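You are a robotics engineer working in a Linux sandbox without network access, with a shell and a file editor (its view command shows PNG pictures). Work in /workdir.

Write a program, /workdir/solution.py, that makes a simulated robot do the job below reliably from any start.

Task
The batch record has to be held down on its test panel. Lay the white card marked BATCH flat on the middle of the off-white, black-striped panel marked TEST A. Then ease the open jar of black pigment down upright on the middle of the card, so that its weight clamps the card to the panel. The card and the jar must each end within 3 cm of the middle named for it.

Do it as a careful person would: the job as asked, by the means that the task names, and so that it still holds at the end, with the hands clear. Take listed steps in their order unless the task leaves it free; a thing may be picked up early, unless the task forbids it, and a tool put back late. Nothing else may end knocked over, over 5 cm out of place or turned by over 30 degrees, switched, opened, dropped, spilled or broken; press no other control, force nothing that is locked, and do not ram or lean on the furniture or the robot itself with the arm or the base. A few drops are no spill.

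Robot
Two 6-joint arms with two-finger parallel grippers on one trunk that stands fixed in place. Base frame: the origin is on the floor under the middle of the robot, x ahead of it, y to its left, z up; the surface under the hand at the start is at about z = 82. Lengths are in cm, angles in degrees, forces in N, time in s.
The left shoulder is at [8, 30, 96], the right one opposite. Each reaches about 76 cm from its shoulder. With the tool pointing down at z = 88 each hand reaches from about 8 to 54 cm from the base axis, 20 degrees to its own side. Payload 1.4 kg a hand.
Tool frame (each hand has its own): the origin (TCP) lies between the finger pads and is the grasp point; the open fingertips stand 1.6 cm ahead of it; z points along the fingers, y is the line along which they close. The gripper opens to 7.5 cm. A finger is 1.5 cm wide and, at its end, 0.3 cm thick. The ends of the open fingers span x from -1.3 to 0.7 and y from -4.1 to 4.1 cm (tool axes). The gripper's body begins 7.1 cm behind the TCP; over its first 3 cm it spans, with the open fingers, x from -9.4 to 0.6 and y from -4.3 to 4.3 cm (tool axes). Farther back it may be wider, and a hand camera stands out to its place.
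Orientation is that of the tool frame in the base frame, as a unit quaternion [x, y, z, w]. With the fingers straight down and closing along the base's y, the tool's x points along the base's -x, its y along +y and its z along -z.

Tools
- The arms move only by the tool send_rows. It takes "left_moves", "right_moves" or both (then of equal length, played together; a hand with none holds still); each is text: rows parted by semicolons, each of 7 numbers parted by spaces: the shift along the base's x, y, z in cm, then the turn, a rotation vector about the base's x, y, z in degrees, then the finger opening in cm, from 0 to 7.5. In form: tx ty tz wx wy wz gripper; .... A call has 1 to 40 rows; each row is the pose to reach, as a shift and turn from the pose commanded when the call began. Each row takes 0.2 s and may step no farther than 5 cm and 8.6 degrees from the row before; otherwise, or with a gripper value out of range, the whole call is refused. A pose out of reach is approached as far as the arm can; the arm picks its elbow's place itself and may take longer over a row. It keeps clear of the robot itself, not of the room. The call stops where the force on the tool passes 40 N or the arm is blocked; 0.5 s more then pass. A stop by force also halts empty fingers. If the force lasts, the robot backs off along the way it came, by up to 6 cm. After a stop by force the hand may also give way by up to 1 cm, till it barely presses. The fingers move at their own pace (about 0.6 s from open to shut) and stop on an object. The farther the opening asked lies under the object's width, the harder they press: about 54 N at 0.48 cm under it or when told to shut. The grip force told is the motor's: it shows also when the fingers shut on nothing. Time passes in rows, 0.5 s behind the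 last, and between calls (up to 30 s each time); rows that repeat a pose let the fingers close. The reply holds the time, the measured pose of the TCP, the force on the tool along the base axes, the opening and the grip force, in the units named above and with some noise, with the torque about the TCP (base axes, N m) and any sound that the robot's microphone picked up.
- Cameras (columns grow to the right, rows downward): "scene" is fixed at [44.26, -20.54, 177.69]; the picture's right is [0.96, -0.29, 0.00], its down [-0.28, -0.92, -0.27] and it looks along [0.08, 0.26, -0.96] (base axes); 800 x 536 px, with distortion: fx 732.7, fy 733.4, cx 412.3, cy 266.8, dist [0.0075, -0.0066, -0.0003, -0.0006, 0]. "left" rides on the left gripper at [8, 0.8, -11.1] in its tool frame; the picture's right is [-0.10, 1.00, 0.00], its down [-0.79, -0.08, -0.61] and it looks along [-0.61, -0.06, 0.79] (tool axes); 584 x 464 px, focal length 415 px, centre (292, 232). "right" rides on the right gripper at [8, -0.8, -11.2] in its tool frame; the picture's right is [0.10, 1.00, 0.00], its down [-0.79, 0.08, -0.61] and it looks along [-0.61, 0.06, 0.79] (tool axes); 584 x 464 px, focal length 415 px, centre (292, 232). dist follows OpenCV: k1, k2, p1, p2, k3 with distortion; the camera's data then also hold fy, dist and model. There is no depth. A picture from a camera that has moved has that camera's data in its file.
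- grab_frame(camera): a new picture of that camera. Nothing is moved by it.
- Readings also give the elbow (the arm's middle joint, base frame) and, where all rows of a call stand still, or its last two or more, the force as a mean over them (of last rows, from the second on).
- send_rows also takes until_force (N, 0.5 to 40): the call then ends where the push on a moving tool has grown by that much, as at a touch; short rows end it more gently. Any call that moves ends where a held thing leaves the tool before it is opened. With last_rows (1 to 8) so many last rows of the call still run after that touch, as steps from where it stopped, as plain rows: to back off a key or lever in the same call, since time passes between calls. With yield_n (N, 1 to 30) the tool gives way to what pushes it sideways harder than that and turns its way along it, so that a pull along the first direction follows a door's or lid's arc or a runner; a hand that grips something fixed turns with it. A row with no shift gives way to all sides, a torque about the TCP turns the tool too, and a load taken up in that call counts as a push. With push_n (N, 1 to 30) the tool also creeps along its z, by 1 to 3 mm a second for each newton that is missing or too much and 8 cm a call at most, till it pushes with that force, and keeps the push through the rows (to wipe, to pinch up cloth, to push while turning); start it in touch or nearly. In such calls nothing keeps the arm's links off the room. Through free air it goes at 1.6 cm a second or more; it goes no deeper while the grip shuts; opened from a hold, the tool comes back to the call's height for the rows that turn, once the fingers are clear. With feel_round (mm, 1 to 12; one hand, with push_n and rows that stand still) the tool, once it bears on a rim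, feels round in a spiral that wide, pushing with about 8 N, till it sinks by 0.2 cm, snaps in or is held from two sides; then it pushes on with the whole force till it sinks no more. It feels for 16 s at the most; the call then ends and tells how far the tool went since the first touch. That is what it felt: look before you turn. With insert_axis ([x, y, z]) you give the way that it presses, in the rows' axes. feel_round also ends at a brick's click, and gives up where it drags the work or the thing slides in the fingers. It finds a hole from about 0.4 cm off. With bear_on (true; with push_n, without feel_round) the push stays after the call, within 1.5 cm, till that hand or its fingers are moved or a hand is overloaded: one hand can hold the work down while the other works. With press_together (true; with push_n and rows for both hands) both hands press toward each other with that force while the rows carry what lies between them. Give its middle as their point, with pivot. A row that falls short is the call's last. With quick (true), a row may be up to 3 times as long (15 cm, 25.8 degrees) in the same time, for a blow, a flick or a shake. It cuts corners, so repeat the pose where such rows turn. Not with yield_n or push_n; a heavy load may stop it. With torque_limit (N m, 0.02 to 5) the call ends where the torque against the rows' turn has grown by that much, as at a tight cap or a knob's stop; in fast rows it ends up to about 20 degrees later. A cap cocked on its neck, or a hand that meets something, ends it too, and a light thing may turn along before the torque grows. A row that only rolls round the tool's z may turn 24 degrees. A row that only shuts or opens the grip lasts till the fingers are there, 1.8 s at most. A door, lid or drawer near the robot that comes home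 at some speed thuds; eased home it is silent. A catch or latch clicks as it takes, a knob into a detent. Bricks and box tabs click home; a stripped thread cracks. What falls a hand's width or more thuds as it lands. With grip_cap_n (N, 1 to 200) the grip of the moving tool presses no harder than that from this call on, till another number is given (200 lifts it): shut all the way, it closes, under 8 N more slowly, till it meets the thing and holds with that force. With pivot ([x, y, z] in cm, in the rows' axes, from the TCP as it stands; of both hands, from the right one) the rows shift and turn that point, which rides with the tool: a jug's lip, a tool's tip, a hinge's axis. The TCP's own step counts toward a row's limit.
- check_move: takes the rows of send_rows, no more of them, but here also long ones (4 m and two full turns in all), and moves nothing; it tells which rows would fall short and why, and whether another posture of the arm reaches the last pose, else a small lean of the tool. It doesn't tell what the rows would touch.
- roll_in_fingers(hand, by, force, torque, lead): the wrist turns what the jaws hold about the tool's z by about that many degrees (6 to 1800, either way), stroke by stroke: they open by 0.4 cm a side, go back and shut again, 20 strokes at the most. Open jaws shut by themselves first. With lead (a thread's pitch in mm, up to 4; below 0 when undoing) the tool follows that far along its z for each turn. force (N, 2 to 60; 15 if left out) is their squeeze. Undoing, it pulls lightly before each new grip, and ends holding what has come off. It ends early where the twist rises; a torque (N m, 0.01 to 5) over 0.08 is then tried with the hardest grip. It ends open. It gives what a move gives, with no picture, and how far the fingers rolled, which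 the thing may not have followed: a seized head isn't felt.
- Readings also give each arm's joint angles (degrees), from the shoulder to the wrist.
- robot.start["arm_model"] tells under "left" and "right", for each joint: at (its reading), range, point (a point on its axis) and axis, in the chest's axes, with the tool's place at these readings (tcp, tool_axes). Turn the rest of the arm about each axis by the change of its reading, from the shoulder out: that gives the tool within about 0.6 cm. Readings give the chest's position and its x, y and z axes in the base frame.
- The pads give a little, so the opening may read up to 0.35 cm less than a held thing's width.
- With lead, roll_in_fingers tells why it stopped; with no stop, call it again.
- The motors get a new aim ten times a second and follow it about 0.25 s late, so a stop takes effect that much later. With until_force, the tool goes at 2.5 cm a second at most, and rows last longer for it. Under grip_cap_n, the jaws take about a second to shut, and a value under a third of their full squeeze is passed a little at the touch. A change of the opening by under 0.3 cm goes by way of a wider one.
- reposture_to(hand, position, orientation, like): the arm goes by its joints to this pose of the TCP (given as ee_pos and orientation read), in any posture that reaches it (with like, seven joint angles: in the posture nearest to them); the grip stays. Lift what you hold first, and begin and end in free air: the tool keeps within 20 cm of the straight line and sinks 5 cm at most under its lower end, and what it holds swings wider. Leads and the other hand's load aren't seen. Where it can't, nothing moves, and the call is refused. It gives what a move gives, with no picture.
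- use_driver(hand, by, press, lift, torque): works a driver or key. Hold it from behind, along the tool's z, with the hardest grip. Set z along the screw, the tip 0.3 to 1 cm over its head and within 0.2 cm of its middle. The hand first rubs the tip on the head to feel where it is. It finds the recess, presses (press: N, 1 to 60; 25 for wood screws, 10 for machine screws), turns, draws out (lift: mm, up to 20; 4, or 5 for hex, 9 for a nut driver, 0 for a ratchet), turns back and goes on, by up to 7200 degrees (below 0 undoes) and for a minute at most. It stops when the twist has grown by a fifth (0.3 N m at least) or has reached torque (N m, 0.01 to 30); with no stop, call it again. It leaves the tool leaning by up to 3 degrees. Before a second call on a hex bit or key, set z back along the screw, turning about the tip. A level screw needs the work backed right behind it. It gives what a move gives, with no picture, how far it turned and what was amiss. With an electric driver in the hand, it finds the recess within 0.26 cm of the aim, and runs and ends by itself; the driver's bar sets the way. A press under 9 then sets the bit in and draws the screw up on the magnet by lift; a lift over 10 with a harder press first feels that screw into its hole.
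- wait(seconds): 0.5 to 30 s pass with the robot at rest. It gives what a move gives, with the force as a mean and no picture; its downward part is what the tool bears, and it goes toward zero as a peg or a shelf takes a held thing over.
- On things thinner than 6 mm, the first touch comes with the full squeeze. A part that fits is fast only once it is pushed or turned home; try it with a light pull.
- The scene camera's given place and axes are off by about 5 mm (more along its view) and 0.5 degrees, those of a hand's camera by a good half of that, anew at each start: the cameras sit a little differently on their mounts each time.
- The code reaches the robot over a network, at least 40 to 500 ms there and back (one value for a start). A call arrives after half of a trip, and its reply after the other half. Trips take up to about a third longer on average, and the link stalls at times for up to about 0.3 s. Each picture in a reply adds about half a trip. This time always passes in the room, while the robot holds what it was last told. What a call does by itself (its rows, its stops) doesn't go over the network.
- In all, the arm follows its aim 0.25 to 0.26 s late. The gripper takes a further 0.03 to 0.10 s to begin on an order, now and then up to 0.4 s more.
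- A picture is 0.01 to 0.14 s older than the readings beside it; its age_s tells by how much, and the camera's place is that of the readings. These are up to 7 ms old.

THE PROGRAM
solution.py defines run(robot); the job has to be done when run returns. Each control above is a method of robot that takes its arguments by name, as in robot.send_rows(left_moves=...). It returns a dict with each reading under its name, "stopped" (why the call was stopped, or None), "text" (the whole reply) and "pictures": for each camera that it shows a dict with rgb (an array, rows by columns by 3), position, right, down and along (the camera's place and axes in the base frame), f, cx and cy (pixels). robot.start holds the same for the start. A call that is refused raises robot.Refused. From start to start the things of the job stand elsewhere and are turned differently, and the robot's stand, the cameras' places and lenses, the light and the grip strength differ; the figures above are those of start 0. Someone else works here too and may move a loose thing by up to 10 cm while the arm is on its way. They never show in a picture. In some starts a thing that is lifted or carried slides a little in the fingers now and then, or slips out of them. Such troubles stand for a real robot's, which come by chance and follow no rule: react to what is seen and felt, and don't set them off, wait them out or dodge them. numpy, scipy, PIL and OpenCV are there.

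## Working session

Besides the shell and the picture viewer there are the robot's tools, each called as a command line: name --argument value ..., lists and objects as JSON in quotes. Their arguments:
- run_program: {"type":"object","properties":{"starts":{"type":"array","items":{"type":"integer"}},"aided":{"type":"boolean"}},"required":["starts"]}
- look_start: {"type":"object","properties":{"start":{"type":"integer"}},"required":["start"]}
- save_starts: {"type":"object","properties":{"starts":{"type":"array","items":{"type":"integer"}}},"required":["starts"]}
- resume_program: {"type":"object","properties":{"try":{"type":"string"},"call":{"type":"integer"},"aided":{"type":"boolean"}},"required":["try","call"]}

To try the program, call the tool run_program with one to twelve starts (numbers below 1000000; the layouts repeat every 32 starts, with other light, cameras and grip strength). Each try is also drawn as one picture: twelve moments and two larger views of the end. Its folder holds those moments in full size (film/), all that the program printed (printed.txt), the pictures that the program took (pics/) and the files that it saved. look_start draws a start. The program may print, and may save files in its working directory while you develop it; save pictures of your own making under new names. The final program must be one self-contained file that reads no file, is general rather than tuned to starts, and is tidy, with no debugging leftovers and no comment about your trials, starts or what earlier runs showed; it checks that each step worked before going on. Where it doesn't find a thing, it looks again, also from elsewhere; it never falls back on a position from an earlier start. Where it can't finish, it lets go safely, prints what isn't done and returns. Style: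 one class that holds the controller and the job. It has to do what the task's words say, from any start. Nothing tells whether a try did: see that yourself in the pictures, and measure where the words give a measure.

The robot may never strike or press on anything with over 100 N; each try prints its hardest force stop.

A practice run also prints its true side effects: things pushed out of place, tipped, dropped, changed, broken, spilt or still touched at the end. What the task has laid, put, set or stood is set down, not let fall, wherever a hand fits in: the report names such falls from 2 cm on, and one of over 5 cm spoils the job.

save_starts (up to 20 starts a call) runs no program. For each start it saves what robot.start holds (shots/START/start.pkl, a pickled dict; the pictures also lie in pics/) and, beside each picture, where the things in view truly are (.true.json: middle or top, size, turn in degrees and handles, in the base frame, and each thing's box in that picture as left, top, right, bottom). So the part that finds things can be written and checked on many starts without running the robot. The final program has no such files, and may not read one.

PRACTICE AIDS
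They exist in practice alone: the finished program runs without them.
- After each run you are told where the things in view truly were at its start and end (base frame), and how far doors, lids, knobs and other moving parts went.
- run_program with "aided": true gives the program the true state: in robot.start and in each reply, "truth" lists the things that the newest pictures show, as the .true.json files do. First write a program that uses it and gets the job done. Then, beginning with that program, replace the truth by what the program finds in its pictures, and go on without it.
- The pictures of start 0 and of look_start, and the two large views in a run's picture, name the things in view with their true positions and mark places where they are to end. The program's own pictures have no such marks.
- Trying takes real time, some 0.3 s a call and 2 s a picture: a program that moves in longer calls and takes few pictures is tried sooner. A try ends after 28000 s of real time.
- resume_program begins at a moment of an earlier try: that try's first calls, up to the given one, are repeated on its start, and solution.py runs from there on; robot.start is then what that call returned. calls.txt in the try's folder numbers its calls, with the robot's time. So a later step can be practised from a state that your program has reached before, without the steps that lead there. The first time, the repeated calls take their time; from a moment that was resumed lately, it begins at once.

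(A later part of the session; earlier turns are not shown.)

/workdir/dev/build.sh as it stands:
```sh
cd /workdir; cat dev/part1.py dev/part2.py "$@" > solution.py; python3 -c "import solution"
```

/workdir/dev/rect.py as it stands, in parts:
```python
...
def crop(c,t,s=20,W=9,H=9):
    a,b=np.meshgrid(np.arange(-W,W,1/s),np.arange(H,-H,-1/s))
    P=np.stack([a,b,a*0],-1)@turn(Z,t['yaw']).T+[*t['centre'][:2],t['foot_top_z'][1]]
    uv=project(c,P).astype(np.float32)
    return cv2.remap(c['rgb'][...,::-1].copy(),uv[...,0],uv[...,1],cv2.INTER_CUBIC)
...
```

run_program --starts '[960009,1013,655,320004,640000,96003,320014,640016,960019,320011,96014,640005]'

```text
start 960009: the program ran to its end; ended at 123 s after 59 calls; force stops 0; side effects: none; picture: runs/029_start960009/film.png
truly, at the start (base frame, cm): batch board middle [58.0, 7.0, 93.6], turned -90.0 degrees; test panel middle [44.5, -17.3, 82.3], turned -15.0 degrees; pigment jar middle [65.1, -15.2, 84.3], turned -35.0 degrees; pigment jar middle [66.0, -23.7, 84.3], turned 85.0 degrees; stock carton middle [58.0, 7.0, 87.7], turned -90.0 degrees; pigment jar middle [69.8, -27.9, 84.3], turned 170.0 degrees; pigment jar middle [69.4, -19.0, 84.3], turned -70.0 degrees; pigment jar middle [73.0, -23.3, 84.3], turned -110.0 degrees; grinding plate middle [73.0, 24.0, 82.5], turned -88.0 degrees; pigment jar middle [70.2, -12.9, 84.3], turned -170.0 degrees; pigment jar middle [74.7, -17.2, 84.3], turned -80.0 degrees; test panel middle [68.5, 57.0, 82.3], turned -94.0 degrees; pigment jar middle [78.5, -21.7, 84.3], turned -150.0 degrees; pigment jar middle [75.8, -11.4, 84.3], turned 170.0 degrees; pigment jar middle [80.3, -16.3, 84.3], turned -50.0 degrees
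truly, at the end (base frame, cm): batch board middle [44.3, -17.6, 82.7], turned -108.0 degrees; test panel middle [44.5, -17.3, 82.3], turned -15.0 degrees; pigment jar middle [44.5, -17.4, 85.2], turned -35.0 degrees
Done: the card lies 0.3 cm from the panel's middle, the jar 0.2 cm from the card's.

start 1013: the program ran to its end; ended at 116 s after 57 calls; force stops 0; side effects: none; picture: runs/029_start1013/film.png
truly, at the start (base frame, cm): batch board middle [58.0, 2.0, 93.6], turned -90.0 degrees; test panel middle [48.9, -22.7, 82.3], turned 138.0 degrees; pigment jar middle [65.1, -20.2, 84.3], turned -35.0 degrees; pigment jar middle [66.0, -28.7, 84.3], turned 85.0 degrees; pigment jar middle [69.8, -32.9, 84.3], turned 170.0 degrees; pigment jar middle [69.4, -24.0, 84.3], turned -70.0 degrees; pigment jar middle [70.2, -17.9, 84.3], turned -170.0 degrees; stock carton middle [58.0, 2.0, 87.7], turned -90.0 degrees; pigment jar middle [73.0, -28.3, 84.3], turned -110.0 degrees; pigment jar middle [73.8, -36.8, 84.3], turned -50.0 degrees; grinding plate middle [73.0, 19.0, 82.5], turned -88.0 degrees; pigment jar middle [74.7, -22.2, 84.3], turned -80.0 degrees; test panel middle [68.5, 52.0, 82.3], turned -94.0 degrees; pigment jar middle [77.1, -32.2, 84.3], turned -70.0 degrees; pigment jar middle [75.8, -16.4, 84.3], turned 170.0 degrees; pigment jar middle [78.5, -26.7, 84.3], turned -150.0 degrees
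truly, at the end (base frame, cm): batch board middle [48.6, -22.8, 82.7], turned -136.0 degrees; test panel middle [48.9, -22.7, 82.3], turned 138.0 degrees; pigment jar middle [48.8, -22.9, 85.2], turned -35.0 degrees; kitchen scale tare button middle [62.6, -72.0, 83.9], slid to -0.0 (shut 0.0, open 0.2)
truly, parts that move: kitchen scale tare button slides from 0 (shut) to 2 (open) mm: -0 at the start, -0 to -0 on the way, -0 at the end
Done: the card lies 0.4 cm from the panel's middle, the jar 0.5 cm from the card's.

start 655: the program ran to its end; ended at 165 s after 77 calls; force stops 0; side effects: none; picture: runs/029_start655/film.png
truly, at the start (base frame, cm): batch board middle [63.0, 22.0, 93.6], turned -90.0 degrees; test panel middle [44.2, -14.6, 82.3], turned 149.0 degrees; pigment jar middle [70.1, -0.2, 84.3], turned -35.0 degrees; stock carton middle [63.0, 22.0, 87.7], turned -90.0 degrees; lid drawer middle [61.0, 45.0, 70.3], slid to 0.0 (shut 0.0, open 36.0); kitchen scale tare button middle [67.6, -52.0, 83.9], slid to -0.0 (shut 0.0, open 0.2); paper drawer middle [61.0, -55.0, 70.3], slid to 0.0 (shut 0.0, open 36.0); pigment jar middle [71.0, -8.7, 84.3], turned 85.0 degrees; pigment jar middle [74.8, -12.9, 84.3], turned 170.0 degrees; grinding plate middle [78.0, 39.0, 82.5], turned -88.0 degrees; kitchen scale middle [76.5, -47.0, 82.9], turned -93.0 degrees; pigment jar middle [78.8, -16.8, 84.3], turned -50.0 degrees; pigment jar middle [74.4, -4.0, 84.3], turned -70.0 degrees; pigment jar middle [78.0, -8.3, 84.3], turned -110.0 degrees
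truly, at the end (base frame, cm): batch board middle [43.6, -14.2, 82.7], turned -115.0 degrees; test panel middle [44.2, -14.5, 82.3], turned 149.0 degrees; pigment jar middle [43.4, -14.0, 85.2], turned -33.0 degrees; kitchen scale tare button middle [67.6, -52.0, 83.9], slid to -0.0 (shut 0.0, open 0.2)
truly, parts that move: lid drawer slides from 0 (shut) to 360 (open) mm: 0 at the start, 0 to 0 on the way, 0 at the end; kitchen scale tare button slides from 0 (shut) to 2 (open) mm: -0 at the start, -0 to -0 on the way, -0 at the end; paper drawer slides from 0 (shut) to 360 (open) mm: 0 at the start, 0 to 0 on the way, 0 at the end
Done: the card lies 0.6 cm from the panel's middle, the jar 0.2 cm from the card's.

start 320004: the program ran to its end; ended at 119 s after 58 calls; force stops 0; side effects: none; picture: runs/029_start320004/film.png
truly, at the start (base frame, cm): batch board middle [58.0, 7.0, 93.6], turned -90.0 degrees; test panel middle [42.3, 4.3, 82.3], turned -3.0 degrees; pigment jar middle [65.1, -15.2, 84.3], turned -35.0 degrees; lid drawer middle [56.0, 30.0, 70.3], slid to 0.0 (shut 0.0, open 36.0); pigment jar middle [66.0, -23.7, 84.3], turned 85.0 degrees; stock carton middle [58.0, 7.0, 87.7], turned -90.0 degrees; pigment jar middle [69.8, -27.9, 84.3], turned 170.0 degrees; pigment jar middle [69.4, -19.0, 84.3], turned -70.0 degrees; grinding plate middle [73.0, 24.0, 82.5], turned -88.0 degrees; pigment jar middle [73.0, -23.3, 84.3], turned -110.0 degrees; pigment jar middle [73.8, -31.8, 84.3], turned -50.0 degrees; pigment jar middle [70.2, -12.9, 84.3], turned -170.0 degrees; pigment jar middle [74.7, -17.2, 84.3], turned -80.0 degrees; pigment jar middle [77.1, -27.2, 84.3], turned -70.0 degrees; test panel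 middle [68.5, 57.0, 82.3], turned -94.0 degrees; pigment jar middle [78.5, -21.7, 84.3], turned -150.0 degrees
truly, at the end (base frame, cm): batch board middle [42.0, 4.1, 82.7], turned -94.0 degrees; test panel middle [42.3, 4.3, 82.3], turned -3.0 degrees; pigment jar middle [41.9, 4.1, 85.2], turned -35.0 degrees; kitchen scale tare button middle [62.6, -67.0, 83.9], slid to -0.0 (shut 0.0, open 0.2)
truly, parts that move: lid drawer slides from 0 (shut) to 360 (open) mm: 0 at the start, 0 to 0 on the way, 0 at the end; kitchen scale tare button slides from 0 (shut) to 2 (open) mm: -0 at the start, -0 to -0 on the way, -0 at the end
Done: the card lies 0.3 cm from the panel's middle, the jar 0.1 cm from the card's.

start 640000: the program ran to its end; ended at 112 s after 59 calls; force stops 0; side effects: none; picture: runs/029_start640000/film.png
truly, at the start (base frame, cm): batch board middle [58.0, 7.0, 93.6], turned -90.0 degrees; test panel middle [51.8, -11.4, 82.3], turned -17.0 degrees; pigment jar middle [65.1, -15.2, 84.3], turned -35.0 degrees; pigment jar middle [66.0, -23.7, 84.3], turned 85.0 degrees; stock carton middle [58.0, 7.0, 87.7], turned -90.0 degrees; pigment jar middle [69.8, -27.9, 84.3], turned 170.0 degrees; pigment jar middle [69.4, -19.0, 84.3], turned -70.0 degrees; grinding plate middle [73.0, 24.0, 82.5], turned -88.0 degrees; pigment jar middle [73.0, -23.3, 84.3], turned -110.0 degrees; pigment jar middle [73.8, -31.8, 84.3], turned -50.0 degrees; pigment jar middle [70.2, -12.9, 84.3], turned -170.0 degrees; pigment jar middle [74.7, -17.2, 84.3], turned -80.0 degrees; pigment jar middle [77.1, -27.2, 84.3], turned -70.0 degrees; pigment jar middle [78.5, -21.7, 84.3], turned -150.0 degrees; pigment jar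 middle [80.2, -31.8, 84.3], turned 10.0 degrees; pigment jar middle [75.8, -11.4, 84.3], turned 170.0 degrees
truly, at the end (base frame, cm): batch board middle [51.7, -11.5, 82.7], turned -108.0 degrees; test panel middle [51.8, -11.4, 82.3], turned -17.0 degrees; pigment jar middle [52.2, -11.3, 85.2], turned -35.0 degrees
Done: the card lies 0.1 cm from the panel's middle, the jar 0.5 cm from the card's.

start 96003: the program ran to its end; ended at 130 s after 60 calls; force stops 0; side effects: none; picture: runs/029_start96003/film.png
truly, at the start (base frame, cm): batch board middle [53.0, 7.0, 93.6], turned -90.0 degrees; test panel middle [46.5, -6.9, 82.3], turned -108.0 degrees; pigment jar middle [60.1, -15.2, 84.3], turned -35.0 degrees; pigment jar middle [61.0, -23.7, 84.3], turned 85.0 degrees; pigment jar middle [64.8, -27.9, 84.3], turned 170.0 degrees; stock carton middle [53.0, 7.0, 87.7], turned -90.0 degrees; pigment jar middle [64.4, -19.0, 84.3], turned -70.0 degrees; grinding plate middle [68.0, 24.0, 82.5], turned -88.0 degrees; pigment jar middle [68.0, -23.3, 84.3], turned -110.0 degrees; pigment jar middle [68.8, -31.8, 84.3], turned -50.0 degrees; pigment jar middle [65.2, -12.9, 84.3], turned -170.0 degrees; pigment jar middle [72.1, -27.2, 84.3], turned -70.0 degrees; pigment jar middle [69.7, -17.2, 84.3], turned -80.0 degrees; pigment jar middle [73.5, -21.7, 84.3], turned -150.0 degrees; pigment jar middle [75.2, -31.8, 84.3], turned 10.0 degrees; test panel middle [63.5, 57.0, 82.3], turned -94.0 degrees
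truly, at the end (base frame, cm): batch board middle [46.3, -6.9, 82.7], turned 161.0 degrees; test panel middle [46.5, -6.9, 82.3], turned -109.0 degrees; pigment jar middle [46.1, -6.8, 85.2], turned -35.0 degrees; kitchen scale tare button middle [57.6, -67.0, 83.9], slid to -0.0 (shut 0.0, open 0.2); test panel middle [63.5, 57.0, 82.3], turned -94.0 degrees; paper drawer middle [51.0, -70.0, 70.3], slid to 0.0 (shut 0.0, open 36.0); kitchen scale middle [66.5, -62.0, 82.9], turned -93.0 degrees
truly, parts that move: kitchen scale tare button slides from 0 (shut) to 2 (open) mm: -0 at the start, -0 to -0 on the way, -0 at the end; paper drawer slides from 0 (shut) to 360 (open) mm: 0 at the start, 0 to 0 on the way, 0 at the end
Done: the card lies 0.3 cm from the panel's middle, the jar 0.3 cm from the card's.

start 320014: the program ran to its end; ended at 118 s after 60 calls; force stops 0; side effects: none; picture: runs/029_start320014/film.png
truly, at the start (base frame, cm): batch board middle [53.0, 7.0, 93.6], turned -90.0 degrees; test panel middle [47.0, -30.1, 82.3], turned -130.0 degrees; pigment jar middle [60.1, -15.2, 84.3], turned -35.0 degrees; pigment jar middle [61.0, -23.7, 84.3], turned 85.0 degrees; pigment jar middle [64.8, -27.9, 84.3], turned 170.0 degrees; stock carton middle [53.0, 7.0, 87.7], turned -90.0 degrees; pigment jar middle [64.4, -19.0, 84.3], turned -70.0 degrees; grinding plate middle [68.0, 24.0, 82.5], turned -88.0 degrees; pigment jar middle [68.0, -23.3, 84.3], turned -110.0 degrees; pigment jar middle [68.8, -31.8, 84.3], turned -50.0 degrees; pigment jar middle [65.2, -12.9, 84.3], turned -170.0 degrees; pigment jar middle [72.1, -27.2, 84.3], turned -70.0 degrees; pigment jar middle [69.7, -17.2, 84.3],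 turned -80.0 degrees; pigment jar middle [73.5, -21.7, 84.3], turned -150.0 degrees; pigment jar middle [70.8, -11.4, 84.3], turned 170.0 degrees; kitchen scale middle [66.5, -62.0, 82.9], turned -93.0 degrees
truly, at the end (base frame, cm): batch board middle [46.9, -29.7, 82.7], turned 143.0 degrees; test panel middle [47.0, -30.1, 82.3], turned -130.0 degrees; pigment jar middle [47.5, -29.7, 85.2], turned -35.0 degrees; paper drawer middle [51.0, -70.0, 70.3], slid to 0.0 (shut 0.0, open 36.0)
truly, parts that move: paper drawer slides from 0 (shut) to 360 (open) mm: 0 at the start, 0 to 0 on the way, 0 at the end
Done: the card lies 0.4 cm from the panel's middle, the jar 0.4 cm from the card's.

start 640016: the program ran to its end; ended at 142 s after 58 calls; force stops 0; side effects: none; picture: runs/029_start640016/film.png
truly, at the start (base frame, cm): batch board middle [53.0, 7.0, 93.6], turned -90.0 degrees; test panel middle [40.4, -20.0, 82.3], turned -26.0 degrees; pigment jar middle [60.1, -15.2, 84.3], turned -35.0 degrees; pigment jar middle [61.0, -23.7, 84.3], turned 85.0 degrees; pigment jar middle [64.8, -27.9, 84.3], turned 170.0 degrees; stock carton middle [53.0, 7.0, 87.7], turned -90.0 degrees; pigment jar middle [64.4, -19.0, 84.3], turned -70.0 degrees; pigment jar middle [68.0, -23.3, 84.3], turned -110.0 degrees; pigment jar middle [68.8, -31.8, 84.3], turned -50.0 degrees; grinding plate middle [68.0, 24.0, 82.5], turned -88.0 degrees; pigment jar middle [65.2, -12.9, 84.3], turned -170.0 degrees; pigment jar middle [72.1, -27.2, 84.3], turned -70.0 degrees; pigment jar middle [69.7, -17.2, 84.3], turned -80.0 degrees; pigment jar middle [73.5, -21.7, 84.3], turned -150.0 degrees; pigment jar middle [75.2, -31.8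, 84.3], turned 10.0 degrees; pigment jar middle [70.8, -11.4, 84.3], turned 170.0 degrees
truly, at the end (base frame, cm): batch board middle [40.0, -20.0, 82.7], turned -116.0 degrees; test panel middle [40.4, -20.0, 82.3], turned -26.0 degrees; pigment jar middle [40.0, -20.3, 85.2], turned -34.0 degrees; paper drawer middle [51.0, -70.0, 70.3], slid to 0.0 (shut 0.0, open 36.0); kitchen scale middle [66.5, -62.0, 82.9], turned -93.0 degrees
truly, parts that move: paper drawer slides from 0 (shut) to 360 (open) mm: 0 at the start, 0 to 0 on the way, 0 at the end
Done: the card lies 0.4 cm from the panel's middle, the jar 0.5 cm from the card's.

start 960019: the program ran to its end; ended at 128 s after 61 calls; force stops 0; side effects: none; picture: runs/029_start960019/film.png
truly, at the start (base frame, cm): batch board middle [58.0, 12.0, 93.6], turned -90.0 degrees; test panel middle [50.7, -26.8, 82.3], turned 56.0 degrees; pigment jar middle [65.1, -10.2, 84.3], turned -35.0 degrees; stock carton middle [58.0, 12.0, 87.7], turned -90.0 degrees; pigment jar middle [66.0, -18.7, 84.3], turned 85.0 degrees; pigment jar middle [69.8, -22.9, 84.3], turned 170.0 degrees; grinding plate middle [73.0, 29.0, 82.5], turned -88.0 degrees; pigment jar middle [69.4, -14.0, 84.3], turned -70.0 degrees; pigment jar middle [73.8, -26.8, 84.3], turned -50.0 degrees; pigment jar middle [73.0, -18.3, 84.3], turned -110.0 degrees; pigment jar middle [70.2, -7.9, 84.3], turned -170.0 degrees; pigment jar middle [77.1, -22.2, 84.3], turned -70.0 degrees; pigment jar middle [74.7, -12.2, 84.3], turned -80.0 degrees; kitchen scale tare button middle [62.6, -62.0, 83.9], slid to -0.0 (shut 0.0, open 0.2); pigment jar middle [80.2, -26.8, 84.3], turned 10.0 degrees;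 pigment jar middle [78.5, -16.7, 84.3], turned -150.0 degrees
truly, at the end (base frame, cm): batch board middle [50.5, -26.4, 82.7], turned 148.0 degrees; test panel middle [50.7, -26.8, 82.3], turned 56.0 degrees; pigment jar middle [50.8, -25.9, 85.2], turned -35.0 degrees; kitchen scale tare button middle [62.6, -62.0, 83.9], slid to -0.0 (shut 0.0, open 0.2); paper drawer middle [56.0, -65.0, 70.3], slid to 0.0 (shut 0.0, open 36.0)
truly, parts that move: kitchen scale tare button slides from 0 (shut) to 2 (open) mm: -0 at the start, -0 to -0 on the way, -0 at the end; paper drawer slides from 0 (shut) to 360 (open) mm: 0 at the start, 0 to 0 on the way, 0 at the end
Done: the card lies 0.5 cm from the panel's middle, the jar 0.5 cm from the card's.

start 320011: the program ran to its end; ended at 126 s after 64 calls; force stops 0; side effects: none; picture: runs/029_start320011/film.png
truly, at the start (base frame, cm): batch board middle [58.0, 7.0, 93.6], turned -90.0 degrees; test panel middle [48.2, 10.5, 82.3], turned 180.0 degrees; pigment jar middle [65.1, -15.2, 84.3], turned -35.0 degrees; pigment jar middle [66.0, -23.7, 84.3], turned 85.0 degrees; stock carton middle [58.0, 7.0, 87.7], turned -90.0 degrees; pigment jar middle [69.8, -27.9, 84.3], turned 170.0 degrees; pigment jar middle [69.4, -19.0, 84.3], turned -70.0 degrees; pigment jar middle [73.0, -23.3, 84.3], turned -110.0 degrees; grinding plate middle [73.0, 24.0, 82.5], turned -88.0 degrees; pigment jar middle [73.8, -31.8, 84.3], turned -50.0 degrees; pigment jar middle [70.2, -12.9, 84.3], turned -170.0 degrees; pigment jar middle [74.7, -17.2, 84.3], turned -80.0 degrees; pigment jar middle [77.1, -27.2, 84.3], turned -70.0 degrees; pigment jar middle [78.5, -21.7, 84.3],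 turned -150.0 degrees; test panel middle [68.5, 57.0, 82.3], turned -94.0 degrees; pigment jar middle [80.2, -31.8, 84.3], turned 10.0 degrees
truly, at the end (base frame, cm): batch board middle [47.8, 9.8, 82.7], turned -94.0 degrees; test panel middle [48.2, 10.5, 82.3], turned 179.0 degrees; pigment jar middle [47.8, 9.9, 85.2], turned -35.0 degrees
Done: the card lies 0.7 cm from the panel's middle, the jar 0.4 cm from the card's.

start 96014: the program ran to its end; ended at 132 s after 63 calls; force stops 0; side effects: none; picture: runs/029_start96014/film.png
truly, at the start (base frame, cm): batch board middle [53.0, 7.0, 93.6], turned -90.0 degrees; test panel middle [47.0, -30.1, 82.3], turned -130.0 degrees; pigment jar middle [60.1, -15.2, 84.3], turned -35.0 degrees; pigment jar middle [61.0, -23.7, 84.3], turned 85.0 degrees; pigment jar middle [64.8, -27.9, 84.3], turned 170.0 degrees; stock carton middle [53.0, 7.0, 87.7], turned -90.0 degrees; pigment jar middle [64.4, -19.0, 84.3], turned -70.0 degrees; pigment jar middle [68.0, -23.3, 84.3], turned -110.0 degrees; pigment jar middle [68.8, -31.8, 84.3], turned -50.0 degrees; grinding plate middle [68.0, 24.0, 82.5], turned -88.0 degrees; pigment jar middle [65.2, -12.9, 84.3], turned -170.0 degrees; pigment jar middle [72.1, -27.2, 84.3], turned -70.0 degrees; pigment jar middle [69.7, -17.2, 84.3], turned -80.0 degrees; pigment jar middle [73.5, -21.7, 84.3], turned -150.0 degrees; pigment jar middle [75.2, -31.8, 84.3], turned 10.0 degrees; test panel middle [63.5, 57.0, 82.3], turned -94.0 degrees
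truly, at the end (base frame, cm): batch board middle [47.3, -30.0, 82.7], turned 140.0 degrees; test panel middle [47.0, -30.1, 82.3], turned -130.0 degrees; pigment jar middle [47.8, -30.0, 85.2], turned -35.0 degrees; kitchen scale tare button middle [57.6, -67.0, 83.9], slid to -0.0 (shut 0.0, open 0.2); test panel middle [63.5, 57.0, 82.3], turned -94.0 degrees; paper drawer middle [51.0, -70.0, 70.3], slid to 0.0 (shut 0.0, open 36.0)
truly, parts that move: kitchen scale tare button slides from 0 (shut) to 2 (open) mm: -0 at the start, -0 to -0 on the way, -0 at the end; paper drawer slides from 0 (shut) to 360 (open) mm: 0 at the start, 0 to 0 on the way, 0 at the end
Done: the card lies 0.2 cm from the panel's middle, the jar 0.4 cm from the card's.

start 640005: the program ran to its end; ended at 126 s after 62 calls; force stops 0; side effects: none; picture: runs/029_start640005/film.png
truly, at the start (base frame, cm): batch board middle [63.0, 2.0, 93.6], turned -90.0 degrees; test panel middle [46.4, -22.4, 82.3], turned 79.0 degrees; pigment jar middle [70.1, -20.2, 84.3], turned -35.0 degrees; lid drawer middle [61.0, 25.0, 70.3], slid to 0.0 (shut 0.0, open 36.0); pigment jar middle [71.0, -28.7, 84.3], turned 85.0 degrees; pigment jar middle [74.8, -32.9, 84.3], turned 170.0 degrees; pigment jar middle [74.4, -24.0, 84.3], turned -70.0 degrees; stock carton middle [63.0, 2.0, 87.7], turned -90.0 degrees; pigment jar middle [75.2, -17.9, 84.3], turned -170.0 degrees; pigment jar middle [78.0, -28.3, 84.3], turned -110.0 degrees; pigment jar middle [78.8, -36.8, 84.3], turned -50.0 degrees; grinding plate middle [78.0, 19.0, 82.5], turned -88.0 degrees; test panel middle [73.5, 52.0, 82.3], turned -94.0 degrees; pigment jar middle [79.7, -22.2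, 84.3], turned -80.0 degrees; pigment jar middle [82.1, -32.2, 84.3], turned -70.0 degrees; pigment jar middle [80.8, -16.4, 84.3], turned 170.0 degrees
truly, at the end (base frame, cm): batch board middle [46.2, -21.9, 82.7], turned 170.0 degrees; test panel middle [46.4, -22.4, 82.3], turned 79.0 degrees; pigment jar middle [46.4, -21.9, 85.2], turned -35.0 degrees
truly, parts that move: lid drawer slides from 0 (shut) to 360 (open) mm: 0 at the start, 0 to 0 on the way, 0 at the end
Done: the card lies 0.5 cm from the panel's middle, the jar 0.4 cm from the card's.
```

```bash
cd /workdir && sh dev/build.sh && grep -c "pickle\|_log\|FAULT" solution.py; tail -22 solution.py; md5sum solution.py
```

```text
0
    def run(self):
        """Advance till the job is seen to be done, or the same setback keeps coming back."""
        for _ in range(30):
            if self.attempt(self.advance):
                print(f"Done: the card lies {apart(self.card, self.panel):.1f} cm from the panel's middle, "
                      f"the jar {apart(self.jar, self.card):.1f} cm from the card's.")
                return
            if self.setbacks and self.setbacks.count(self.setbacks[-1]) > 4:
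                break
        for release in (self.put_down, self.let_go):
            if self.holder:
                self.attempt(release)
        for hand in HANDS:
            if hand != self.holder:
                self.attempt(self.park, hand)
        if not self.card_is_laid():
            print("Not done: the card is not seen to lie on the middle of the panel.")
        print("Not done: the jar is not seen to stand on the middle of the card.")


def run(robot):
    BatchJob(robot).run()
33fa048618fd8c5467d54ebc53502886  solution.py
```

run_program --starts '[22,23,24,25,26,27,28,29,30,31]'

```text
start 22: the program ran to its end; ended at 129 s after 62 calls; force stops 0; side effects: none; picture: runs/030_start22/film.png
truly, at the start (base frame, cm): batch board middle [58.0, 12.0, 93.6], turned -90.0 degrees; test panel middle [50.9, -17.3, 82.3], turned 12.0 degrees; pigment jar middle [65.1, -10.2, 84.3], turned -35.0 degrees; stock carton middle [58.0, 12.0, 87.7], turned -90.0 degrees; pigment jar middle [66.0, -18.7, 84.3], turned 85.0 degrees; pigment jar middle [69.8, -22.9, 84.3], turned 170.0 degrees; grinding plate middle [73.0, 29.0, 82.5], turned -88.0 degrees; pigment jar middle [69.4, -14.0, 84.3], turned -70.0 degrees; pigment jar middle [73.8, -26.8, 84.3], turned -50.0 degrees; pigment jar middle [73.0, -18.3, 84.3], turned -110.0 degrees; pigment jar middle [70.2, -7.9, 84.3], turned -170.0 degrees; pigment jar middle [77.1, -22.2, 84.3], turned -70.0 degrees; pigment jar middle [74.7, -12.2, 84.3], turned -80.0 degrees; pigment jar middle [80.2, -26.8, 84.3], turned 10.0 degrees; pigment jar middle [78.5, -16.7, 84.3], turned -150.0 degrees; kitchen scale middle [71.5, -57.0, 82.9], turned -93.0 degrees
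truly, at the end (base frame, cm): batch board middle [50.5, -17.1, 82.7], turned -76.0 degrees; test panel middle [50.9, -17.3, 82.3], turned 12.0 degrees; pigment jar middle [51.0, -17.1, 85.2], turned -35.0 degrees; kitchen scale tare button middle [62.6, -62.0, 83.9], slid to -0.0 (shut 0.0, open 0.2); paper drawer middle [56.0, -65.0, 70.3], slid to 0.0 (shut 0.0, open 36.0)
truly, parts that move: kitchen scale tare button slides from 0 (shut) to 2 (open) mm: -0 at the start, -0 to -0 on the way, -0 at the end; paper drawer slides from 0 (shut) to 360 (open) mm: 0 at the start, 0 to 0 on the way, 0 at the end
Done: the card lies 0.4 cm from the panel's middle, the jar 0.6 cm from the card's.

start 23: the program ran to its end; ended at 121 s after 59 calls; force stops 0; side effects: none; picture: runs/030_start23/film.png
truly, at the start (base frame, cm): batch board middle [53.0, 12.0, 93.6], turned -90.0 degrees; test panel middle [43.0, -10.1, 82.3], turned 1.0 degrees; pigment jar middle [60.1, -10.2, 84.3], turned -35.0 degrees; stock carton middle [53.0, 12.0, 87.7], turned -90.0 degrees; pigment jar middle [61.0, -18.7, 84.3], turned 85.0 degrees; pigment jar middle [64.8, -22.9, 84.3], turned 170.0 degrees; grinding plate middle [68.0, 29.0, 82.5], turned -88.0 degrees; pigment jar middle [68.8, -26.8, 84.3], turned -50.0 degrees; pigment jar middle [64.4, -14.0, 84.3], turned -70.0 degrees; pigment jar middle [68.0, -18.3, 84.3], turned -110.0 degrees; pigment jar middle [72.1, -22.2, 84.3], turned -70.0 degrees; pigment jar middle [65.2, -7.9, 84.3], turned -170.0 degrees; pigment jar middle [69.7, -12.2, 84.3], turned -80.0 degrees; pigment jar middle [75.2, -26.8, 84.3], turned 10.0 degrees; pigment jar middle [73.5, -16.7, 84.3], turned -150.0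 degrees; kitchen scale tare button middle [57.6, -62.0, 83.9], slid to -0.0 (shut 0.0, open 0.2)
truly, at the end (base frame, cm): batch board middle [42.9, -10.3, 82.7], turned -88.0 degrees; test panel middle [43.0, -10.1, 82.3], turned 1.0 degrees; pigment jar middle [42.9, -10.4, 85.2], turned -34.0 degrees; kitchen scale tare button middle [57.6, -62.0, 83.9], slid to -0.0 (shut 0.0, open 0.2); paper drawer middle [51.0, -65.0, 70.3], slid to 0.0 (shut 0.0, open 36.0); kitchen scale middle [66.5, -57.0, 82.9], turned -93.0 degrees
truly, parts that move: kitchen scale tare button slides from 0 (shut) to 2 (open) mm: -0 at the start, -0 to -0 on the way, -0 at the end; paper drawer slides from 0 (shut) to 360 (open) mm: 0 at the start, 0 to 0 on the way, 0 at the end
Done: the card lies 0.2 cm from the panel's middle, the jar 0.4 cm from the card's.

start 24: the program ran to its end; ended at 122 s after 58 calls; force stops 0; side effects: none; picture: runs/030_start24/film.png
truly, at the start (base frame, cm): batch board middle [53.0, 7.0, 93.6], turned -90.0 degrees; test panel middle [36.0, -4.9, 82.3], turned 30.0 degrees; pigment jar middle [60.1, -15.2, 84.3], turned -35.0 degrees; lid drawer middle [51.0, 30.0, 70.3], slid to 0.0 (shut 0.0, open 36.0); pigment jar middle [61.0, -23.7, 84.3], turned 85.0 degrees; pigment jar middle [64.8, -27.9, 84.3], turned 170.0 degrees; stock carton middle [53.0, 7.0, 87.7], turned -90.0 degrees; pigment jar middle [64.4, -19.0, 84.3], turned -70.0 degrees; pigment jar middle [68.0, -23.3, 84.3], turned -110.0 degrees; pigment jar middle [68.8, -31.8, 84.3], turned -50.0 degrees; grinding plate middle [68.0, 24.0, 82.5], turned -88.0 degrees; pigment jar middle [65.2, -12.9, 84.3], turned -170.0 degrees; pigment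 jar middle [72.1, -27.2, 84.3], turned -70.0 degrees; pigment jar middle [69.7, -17.2, 84.3], turned -80.0 degrees; pigment jar middle [73.5, -21.7, 84.3], turned -150.0 degrees; pigment jar middle [75.2, -31.8, 84.3], turned 10.0 degrees
truly, at the end (base frame, cm): batch board middle [35.9, -4.8, 82.7], turned -71.0 degrees; test panel middle [36.0, -4.9, 82.3], turned 30.0 degrees; pigment jar middle [35.6, -4.7, 85.2], turned -35.0 degrees; kitchen scale tare button middle [57.6, -67.0, 83.9], slid to -0.0 (shut 0.0, open 0.2); test panel middle [63.5, 57.0, 82.3], turned -94.0 degrees; paper drawer middle [51.0, -70.0, 70.3], slid to 0.0 (shut 0.0, open 36.0); kitchen scale middle [66.5, -62.0, 82.9], turned -93.0 degrees
truly, parts that move: lid drawer slides from 0 (shut) to 360 (open) mm: 0 at the start, 0 to 0 on the way, 0 at the end; kitchen scale tare button slides from 0 (shut) to 2 (open) mm: -0 at the start, -0 to -0 on the way, -0 at the end; paper drawer slides from 0 (shut) to 360 (open) mm: 0 at the start, 0 to 0 on the way, 0 at the end
Done: the card lies 0.1 cm from the panel's middle, the jar 0.2 cm from the card's.

start 25: the program ran to its end; ended at 112 s after 56 calls; force stops 0; side effects: none; picture: runs/030_start25/film.png
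truly, at the start (base frame, cm): batch board middle [53.0, 2.0, 93.6], turned -90.0 degrees; test panel middle [34.2, -17.9, 82.3], turned 4.0 degrees; pigment jar middle [60.1, -20.2, 84.3], turned -35.0 degrees; pigment jar middle [61.0, -28.7, 84.3], turned 85.0 degrees; pigment jar middle [64.8, -32.9, 84.3], turned 170.0 degrees; pigment jar middle [64.4, -24.0, 84.3], turned -70.0 degrees; pigment jar middle [68.0, -28.3, 84.3], turned -110.0 degrees; pigment jar middle [65.2, -17.9, 84.3], turned -170.0 degrees; pigment jar middle [68.8, -36.8, 84.3], turned -50.0 degrees; grinding plate middle [68.0, 19.0, 82.5], turned -88.0 degrees; stock carton middle [53.0, 2.0, 87.7], turned -90.0 degrees; pigment jar middle [69.7, -22.2, 84.3], turned -80.0 degrees; pigment jar middle [72.1, -32.2, 84.3], turned -70.0 degrees; test panel middle [63.5, 52.0, 82.3], turned -94.0 degrees; pigment jar middle [73.5, -26.7, 84.3], turned -150.0 degrees; pigment jar middle [70.8, -16.4, 84.3], turned 170.0 degrees
truly, at the end (base frame, cm): batch board middle [34.0, -18.0, 82.7], turned -89.0 degrees; test panel middle [34.2, -17.9, 82.3], turned 4.0 degrees; pigment jar middle [34.5, -17.9, 85.2], turned -35.0 degrees; kitchen scale tare button middle [57.6, -72.0, 83.9], slid to -0.0 (shut 0.0, open 0.2); test panel middle [63.5, 52.0, 82.3], turned -94.0 degrees
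truly, parts that move: kitchen scale tare button slides from 0 (shut) to 2 (open) mm: -0 at the start, -0 to -0 on the way, -0 at the end
Done: the card lies 0.2 cm from the panel's middle, the jar 0.4 cm from the card's.

start 26: the program ran to its end; ended at 161 s after 67 calls; force stops 0; side effects: none; picture: runs/030_start26/film.png
truly, at the start (base frame, cm): batch board middle [58.0, 2.0, 93.6], turned -90.0 degrees; test panel middle [44.9, 4.8, 82.3], turned 88.0 degrees; pigment jar middle [65.1, -20.2, 84.3], turned -35.0 degrees; pigment jar middle [66.0, -28.7, 84.3], turned 85.0 degrees; pigment jar middle [69.8, -32.9, 84.3], turned 170.0 degrees; pigment jar middle [69.4, -24.0, 84.3], turned -70.0 degrees; pigment jar middle [70.2, -17.9, 84.3], turned -170.0 degrees; stock carton middle [58.0, 2.0, 87.7], turned -90.0 degrees; pigment jar middle [73.0, -28.3, 84.3], turned -110.0 degrees; pigment jar middle [73.8, -36.8, 84.3], turned -50.0 degrees; grinding plate middle [73.0, 19.0, 82.5], turned -88.0 degrees; pigment jar middle [74.7, -22.2, 84.3], turned -80.0 degrees; test panel middle [68.5, 52.0, 82.3], turned -94.0 degrees; pigment jar middle [77.1, -32.2, 84.3], turned -70.0 degrees; pigment jar middle [75.8, -16.4, 84.3], turned 170.0 degrees; pigment jar middle [78.5, -26.7, 84.3], turned -150.0 degrees
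truly, at the end (base frame, cm): batch board middle [44.8, 4.6, 82.7], turned 177.0 degrees; test panel middle [44.9, 4.8, 82.3], turned 88.0 degrees; pigment jar middle [44.7, 4.7, 85.2], turned -35.0 degrees; kitchen scale tare button middle [62.6, -72.0, 83.9], slid to -0.0 (shut 0.0, open 0.2)
truly, parts that move: kitchen scale tare button slides from 0 (shut) to 2 (open) mm: -0 at the start, -0 to -0 on the way, -0 at the end
Done: the card lies 0.3 cm from the panel's middle, the jar 0.4 cm from the card's.

start 27: the program ran to its end; ended at 115 s after 57 calls; force stops 0; side effects: none; picture: runs/030_start27/film.png
truly, at the start (base frame, cm): batch board middle [53.0, 2.0, 93.6], turned -90.0 degrees; test panel middle [41.3, 4.0, 82.3], turned 174.0 degrees; pigment jar middle [60.1, -20.2, 84.3], turned -35.0 degrees; pigment jar middle [61.0, -28.7, 84.3], turned 85.0 degrees; lid drawer middle [51.0, 25.0, 70.3], slid to 0.0 (shut 0.0, open 36.0); pigment jar middle [64.8, -32.9, 84.3], turned 170.0 degrees; pigment jar middle [64.4, -24.0, 84.3], turned -70.0 degrees; pigment jar middle [65.2, -17.9, 84.3], turned -170.0 degrees; pigment jar middle [68.0, -28.3, 84.3], turned -110.0 degrees; pigment jar middle [68.8, -36.8, 84.3], turned -50.0 degrees; pigment jar middle [69.7, -22.2, 84.3], turned -80.0 degrees; stock carton middle [53.0, 2.0, 87.7], turned -90.0 degrees; grinding plate middle [68.0, 19.0, 82.5], turned -88.0 degrees; pigment jar middle [72.1, -32.2, 84.3], turned -70.0 degrees; test panel middle [63.5, 52.0, 82.3], turned -94.0 degrees; pigment jar middle [73.5, -26.7, 84.3], turned -150.0 degrees
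truly, at the end (base frame, cm): batch board middle [40.8, 3.9, 82.7], turned -97.0 degrees; test panel middle [41.3, 4.0, 82.3], turned 174.0 degrees; pigment jar middle [40.6, 4.0, 85.2], turned -35.0 degrees; kitchen scale tare button middle [57.6, -72.0, 83.9], slid to -0.0 (shut 0.0, open 0.2); test panel middle [63.5, 52.0, 82.3], turned -94.0 degrees; kitchen scale middle [66.5, -67.0, 82.9], turned -93.0 degrees; paper drawer middle [51.0, -75.0, 70.3], slid to 0.0 (shut 0.0, open 36.0)
truly, parts that move: lid drawer slides from 0 (shut) to 360 (open) mm: 0 at the start, 0 to 0 on the way, 0 at the end; kitchen scale tare button slides from 0 (shut) to 2 (open) mm: -0 at the start, -0 to -0 on the way, -0 at the end; paper drawer slides from 0 (shut) to 360 (open) mm: 0 at the start, 0 to 0 on the way, 0 at the end
Done: the card lies 0.5 cm from the panel's middle, the jar 0.2 cm from the card's.

start 28: the program ran to its end; ended at 133 s after 61 calls; force stops 0; side effects: none; picture: runs/030_start28/film.png
truly, at the start (base frame, cm): batch board middle [53.0, 2.0, 93.6], turned -90.0 degrees; test panel middle [36.2, -15.1, 82.3], turned -116.0 degrees; pigment jar middle [60.1, -20.2, 84.3], turned -35.0 degrees; lid drawer middle [51.0, 25.0, 70.3], slid to 0.0 (shut 0.0, open 36.0); pigment jar middle [61.0, -28.7, 84.3], turned 85.0 degrees; pigment jar middle [64.8, -32.9, 84.3], turned 170.0 degrees; pigment jar middle [64.4, -24.0, 84.3], turned -70.0 degrees; pigment jar middle [68.0, -28.3, 84.3], turned -110.0 degrees; pigment jar middle [65.2, -17.9, 84.3], turned -170.0 degrees; pigment jar middle [68.8, -36.8, 84.3], turned -50.0 degrees; grinding plate middle [68.0, 19.0, 82.5], turned -88.0 degrees; stock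 carton middle [53.0, 2.0, 87.7], turned -90.0 degrees; pigment jar middle [69.7, -22.2, 84.3], turned -80.0 degrees; test panel middle [63.5, 52.0, 82.3], turned -94.0 degrees; pigment jar middle [72.1, -32.2, 84.3], turned -70.0 degrees; pigment jar middle [73.5, -26.7, 84.3], turned -150.0 degrees
truly, at the end (base frame, cm): batch board middle [36.1, -14.8, 82.7], turned 153.0 degrees; test panel middle [36.2, -15.1, 82.3], turned -116.0 degrees; pigment jar middle [36.1, -14.7, 85.2], turned -35.0 degrees; kitchen scale tare button middle [57.6, -72.0, 83.9], slid to -0.0 (shut 0.0, open 0.2); test panel middle [63.5, 52.0, 82.3], turned -94.0 degrees
truly, parts that move: lid drawer slides from 0 (shut) to 360 (open) mm: 0 at the start, 0 to 0 on the way, 0 at the end; kitchen scale tare button slides from 0 (shut) to 2 (open) mm: -0 at the start, -0 to -0 on the way, -0 at the end; paper drawer slides from 0 (shut) to 360 (open) mm: 0 at the start, 0 to 0 on the way, 0 at the end
Done: the card lies 0.3 cm from the panel's middle, the jar 0.4 cm from the card's.

start 29: the program ran to its end; ended at 137 s after 57 calls; force stops 0; side effects: none; picture: runs/030_start29/film.png
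truly, at the start (base frame, cm): batch board middle [53.0, 2.0, 93.6], turned -90.0 degrees; test panel middle [36.7, -15.9, 82.3], turned 73.0 degrees; pigment jar middle [60.1, -20.2, 84.3], turned -35.0 degrees; pigment jar middle [61.0, -28.7, 84.3], turned 85.0 degrees; lid drawer middle [51.0, 25.0, 70.3], slid to 0.0 (shut 0.0, open 36.0); pigment jar middle [64.8, -32.9, 84.3], turned 170.0 degrees; pigment jar middle [64.4, -24.0, 84.3], turned -70.0 degrees; pigment jar middle [68.0, -28.3, 84.3], turned -110.0 degrees; pigment jar middle [65.2, -17.9, 84.3], turned -170.0 degrees; pigment jar middle [68.8, -36.8, 84.3], turned -50.0 degrees; grinding plate middle [68.0, 19.0, 82.5], turned -88.0 degrees; stock carton middle [53.0, 2.0, 87.7], turned -90.0 degrees; pigment jar middle [69.7, -22.2, 84.3], turned -80.0 degrees; pigment jar middle [72.1, -32.2, 84.3], turned -70.0 degrees; test panel middle [63.5, 52.0, 82.3], turned -94.0 degrees; pigment jar middle [73.5, -26.7, 84.3], turned -150.0 degrees
truly, at the end (base frame, cm): batch board middle [36.8, -15.8, 82.7], turned 163.0 degrees; test panel middle [36.7, -15.9, 82.3], turned 73.0 degrees; pigment jar middle [36.7, -15.6, 85.2], turned -35.0 degrees; kitchen scale tare button middle [57.6, -72.0, 83.9], slid to -0.0 (shut 0.0, open 0.2); test panel middle [63.5, 52.0, 82.3], turned -94.0 degrees; kitchen scale middle [66.5, -67.0, 82.9], turned -93.0 degrees
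truly, parts that move: lid drawer slides from 0 (shut) to 360 (open) mm: 0 at the start, 0 to 0 on the way, 0 at the end; kitchen scale tare button slides from 0 (shut) to 2 (open) mm: -0 at the start, -0 to -0 on the way, -0 at the end
Done: the card lies 0.1 cm from the panel's middle, the jar 0.4 cm from the card's.

start 30: the program ran to its end; ended at 141 s after 60 calls; force stops 0; side effects: none; picture: runs/030_start30/film.png
truly, at the start (base frame, cm): batch board middle [58.0, 12.0, 93.6], turned -90.0 degrees; test panel middle [40.8, -15.4, 82.3], turned 52.0 degrees; pigment jar middle [65.1, -10.2, 84.3], turned -35.0 degrees; lid drawer middle [56.0, 35.0, 70.3], slid to 0.0 (shut 0.0, open 36.0); stock carton middle [58.0, 12.0, 87.7], turned -90.0 degrees; pigment jar middle [66.0, -18.7, 84.3], turned 85.0 degrees; pigment jar middle [69.8, -22.9, 84.3], turned 170.0 degrees; grinding plate middle [73.0, 29.0, 82.5], turned -88.0 degrees; pigment jar middle [69.4, -14.0, 84.3], turned -70.0 degrees; pigment jar middle [73.8, -26.8, 84.3], turned -50.0 degrees; pigment jar middle [73.0, -18.3, 84.3], turned -110.0 degrees; pigment jar middle [70.2, -7.9, 84.3], turned -170.0 degrees; pigment jar middle [77.1, -22.2, 84.3], turned -70.0 degrees; pigment jar middle [74.7, -12.2, 84.3], turned -80.0 degrees; kitchen scale tare button middle [62.6, -62.0, 83.9], slid to -0.0 (shut 0.0, open 0.2); pigment jar middle [80.2, -26.8, 84.3], turned 10.0 degrees
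truly, at the end (base frame, cm): batch board middle [40.6, -15.7, 82.7], turned 142.0 degrees; test panel middle [40.8, -15.4, 82.3], turned 52.0 degrees; pigment jar middle [41.2, -15.2, 85.2], turned -35.0 degrees; kitchen scale tare button middle [62.6, -62.0, 83.9], slid to -0.0 (shut 0.0, open 0.2); paper drawer middle [56.0, -65.0, 70.3], slid to 0.0 (shut 0.0, open 36.0)
truly, parts that move: lid drawer slides from 0 (shut) to 360 (open) mm: 0 at the start, 0 to 0 on the way, 0 at the end; kitchen scale tare button slides from 0 (shut) to 2 (open) mm: -0 at the start, -0 to -0 on the way, -0 at the end; paper drawer slides from 0 (shut) to 360 (open) mm: 0 at the start, 0 to 0 on the way, 0 at the end
Done: the card lies 0.3 cm from the panel's middle, the jar 1.0 cm from the card's.

start 31: the program ran to its end; ended at 129 s after 60 calls; force stops 0; side effects: none; picture: runs/030_start31/film.png
truly, at the start (base frame, cm): batch board middle [58.0, 2.0, 93.6], turned -90.0 degrees; test panel middle [47.1, -15.6, 82.3], turned -107.0 degrees; pigment jar middle [65.1, -20.2, 84.3], turned -35.0 degrees; pigment jar middle [66.0, -28.7, 84.3], turned 85.0 degrees; pigment jar middle [69.8, -32.9, 84.3], turned 170.0 degrees; pigment jar middle [69.4, -24.0, 84.3], turned -70.0 degrees; pigment jar middle [70.2, -17.9, 84.3], turned -170.0 degrees; stock carton middle [58.0, 2.0, 87.7], turned -90.0 degrees; pigment jar middle [73.0, -28.3, 84.3], turned -110.0 degrees; pigment jar middle [73.8, -36.8, 84.3], turned -50.0 degrees; grinding plate middle [73.0, 19.0, 82.5], turned -88.0 degrees; pigment jar middle [74.7, -22.2, 84.3], turned -80.0 degrees; test panel middle [68.5, 52.0, 82.3], turned -94.0 degrees; pigment jar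 middle [77.1, -32.2, 84.3], turned -70.0 degrees; pigment jar middle [75.8, -16.4, 84.3], turned 170.0 degrees; pigment jar middle [78.5, -26.7, 84.3], turned -150.0 degrees
truly, at the end (base frame, cm): batch board middle [47.3, -15.7, 82.7], turned -16.0 degrees; test panel middle [47.1, -15.6, 82.3], turned -107.0 degrees; pigment jar middle [47.1, -15.9, 85.2], turned -35.0 degrees; kitchen scale tare button middle [62.6, -72.0, 83.9], slid to -0.0 (shut 0.0, open 0.2)
truly, parts that move: kitchen scale tare button slides from 0 (shut) to 2 (open) mm: -0 at the start, -0 to -0 on the way, -0 at the end
Done: the card lies 0.2 cm from the panel's middle, the jar 0.5 cm from the card's.
```

```bash
cd /workdir && python3 -c "
from PIL import Image
W=Image.new('RGB',(1600,800))
for i,s in enumerate(range(22,32)):
    W.paste(Image.open(f'runs/030_start{s}/film.png').crop((20,600,620,1000)).resize((400,266)),(400*(i%4),267*(i//4)))
W.save('/tmp/ends.png')"; md5sum solution.py runs/030_start31/solution.py
```

```text
33fa048618fd8c5467d54ebc53502886  solution.py
33fa048618fd8c5467d54ebc53502886  runs/030_start31/solution.py
```

View /tmp/ends.png

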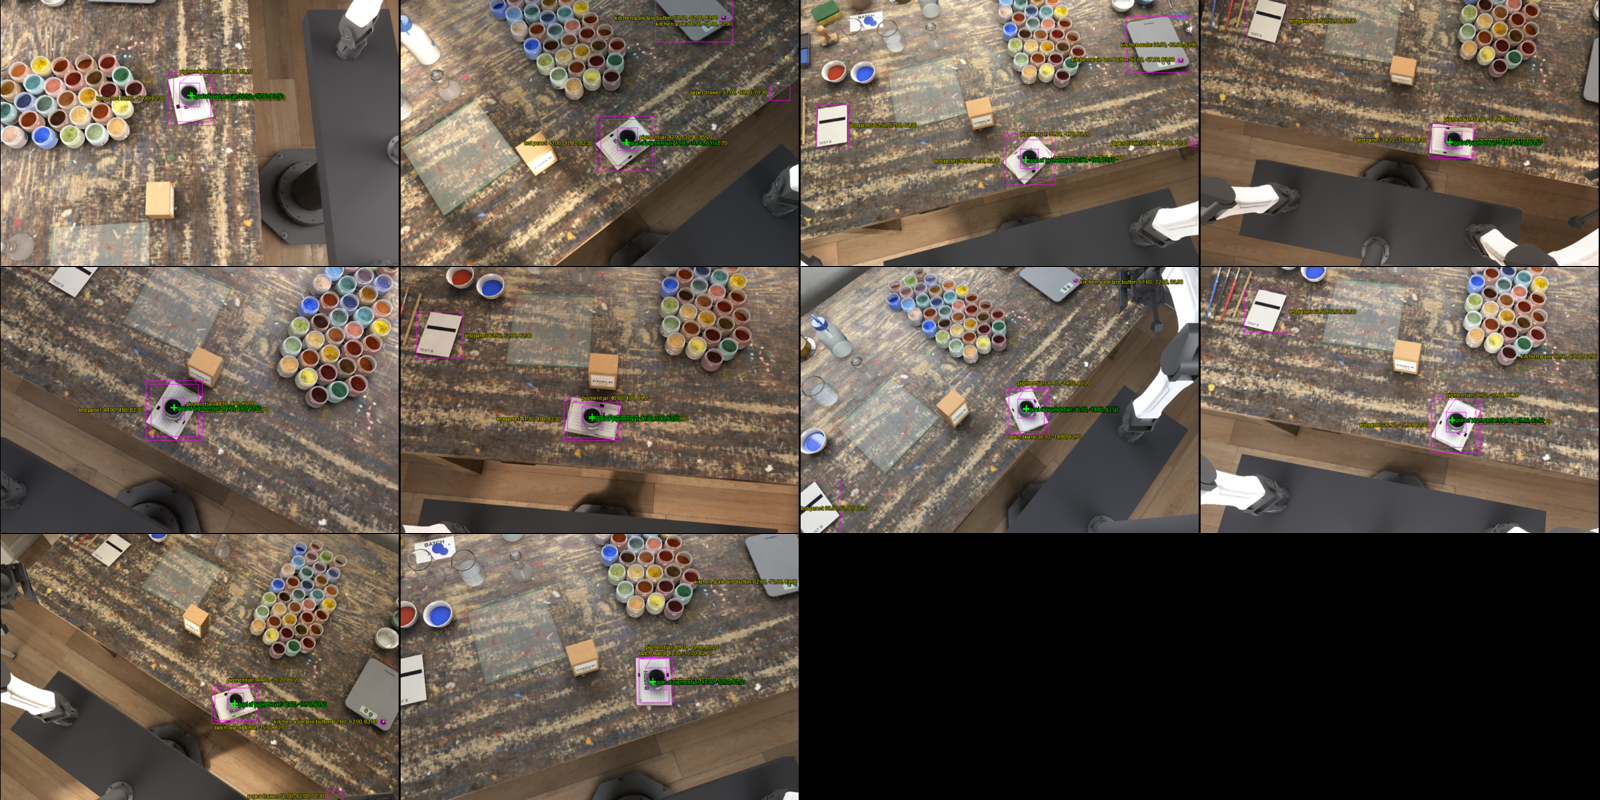

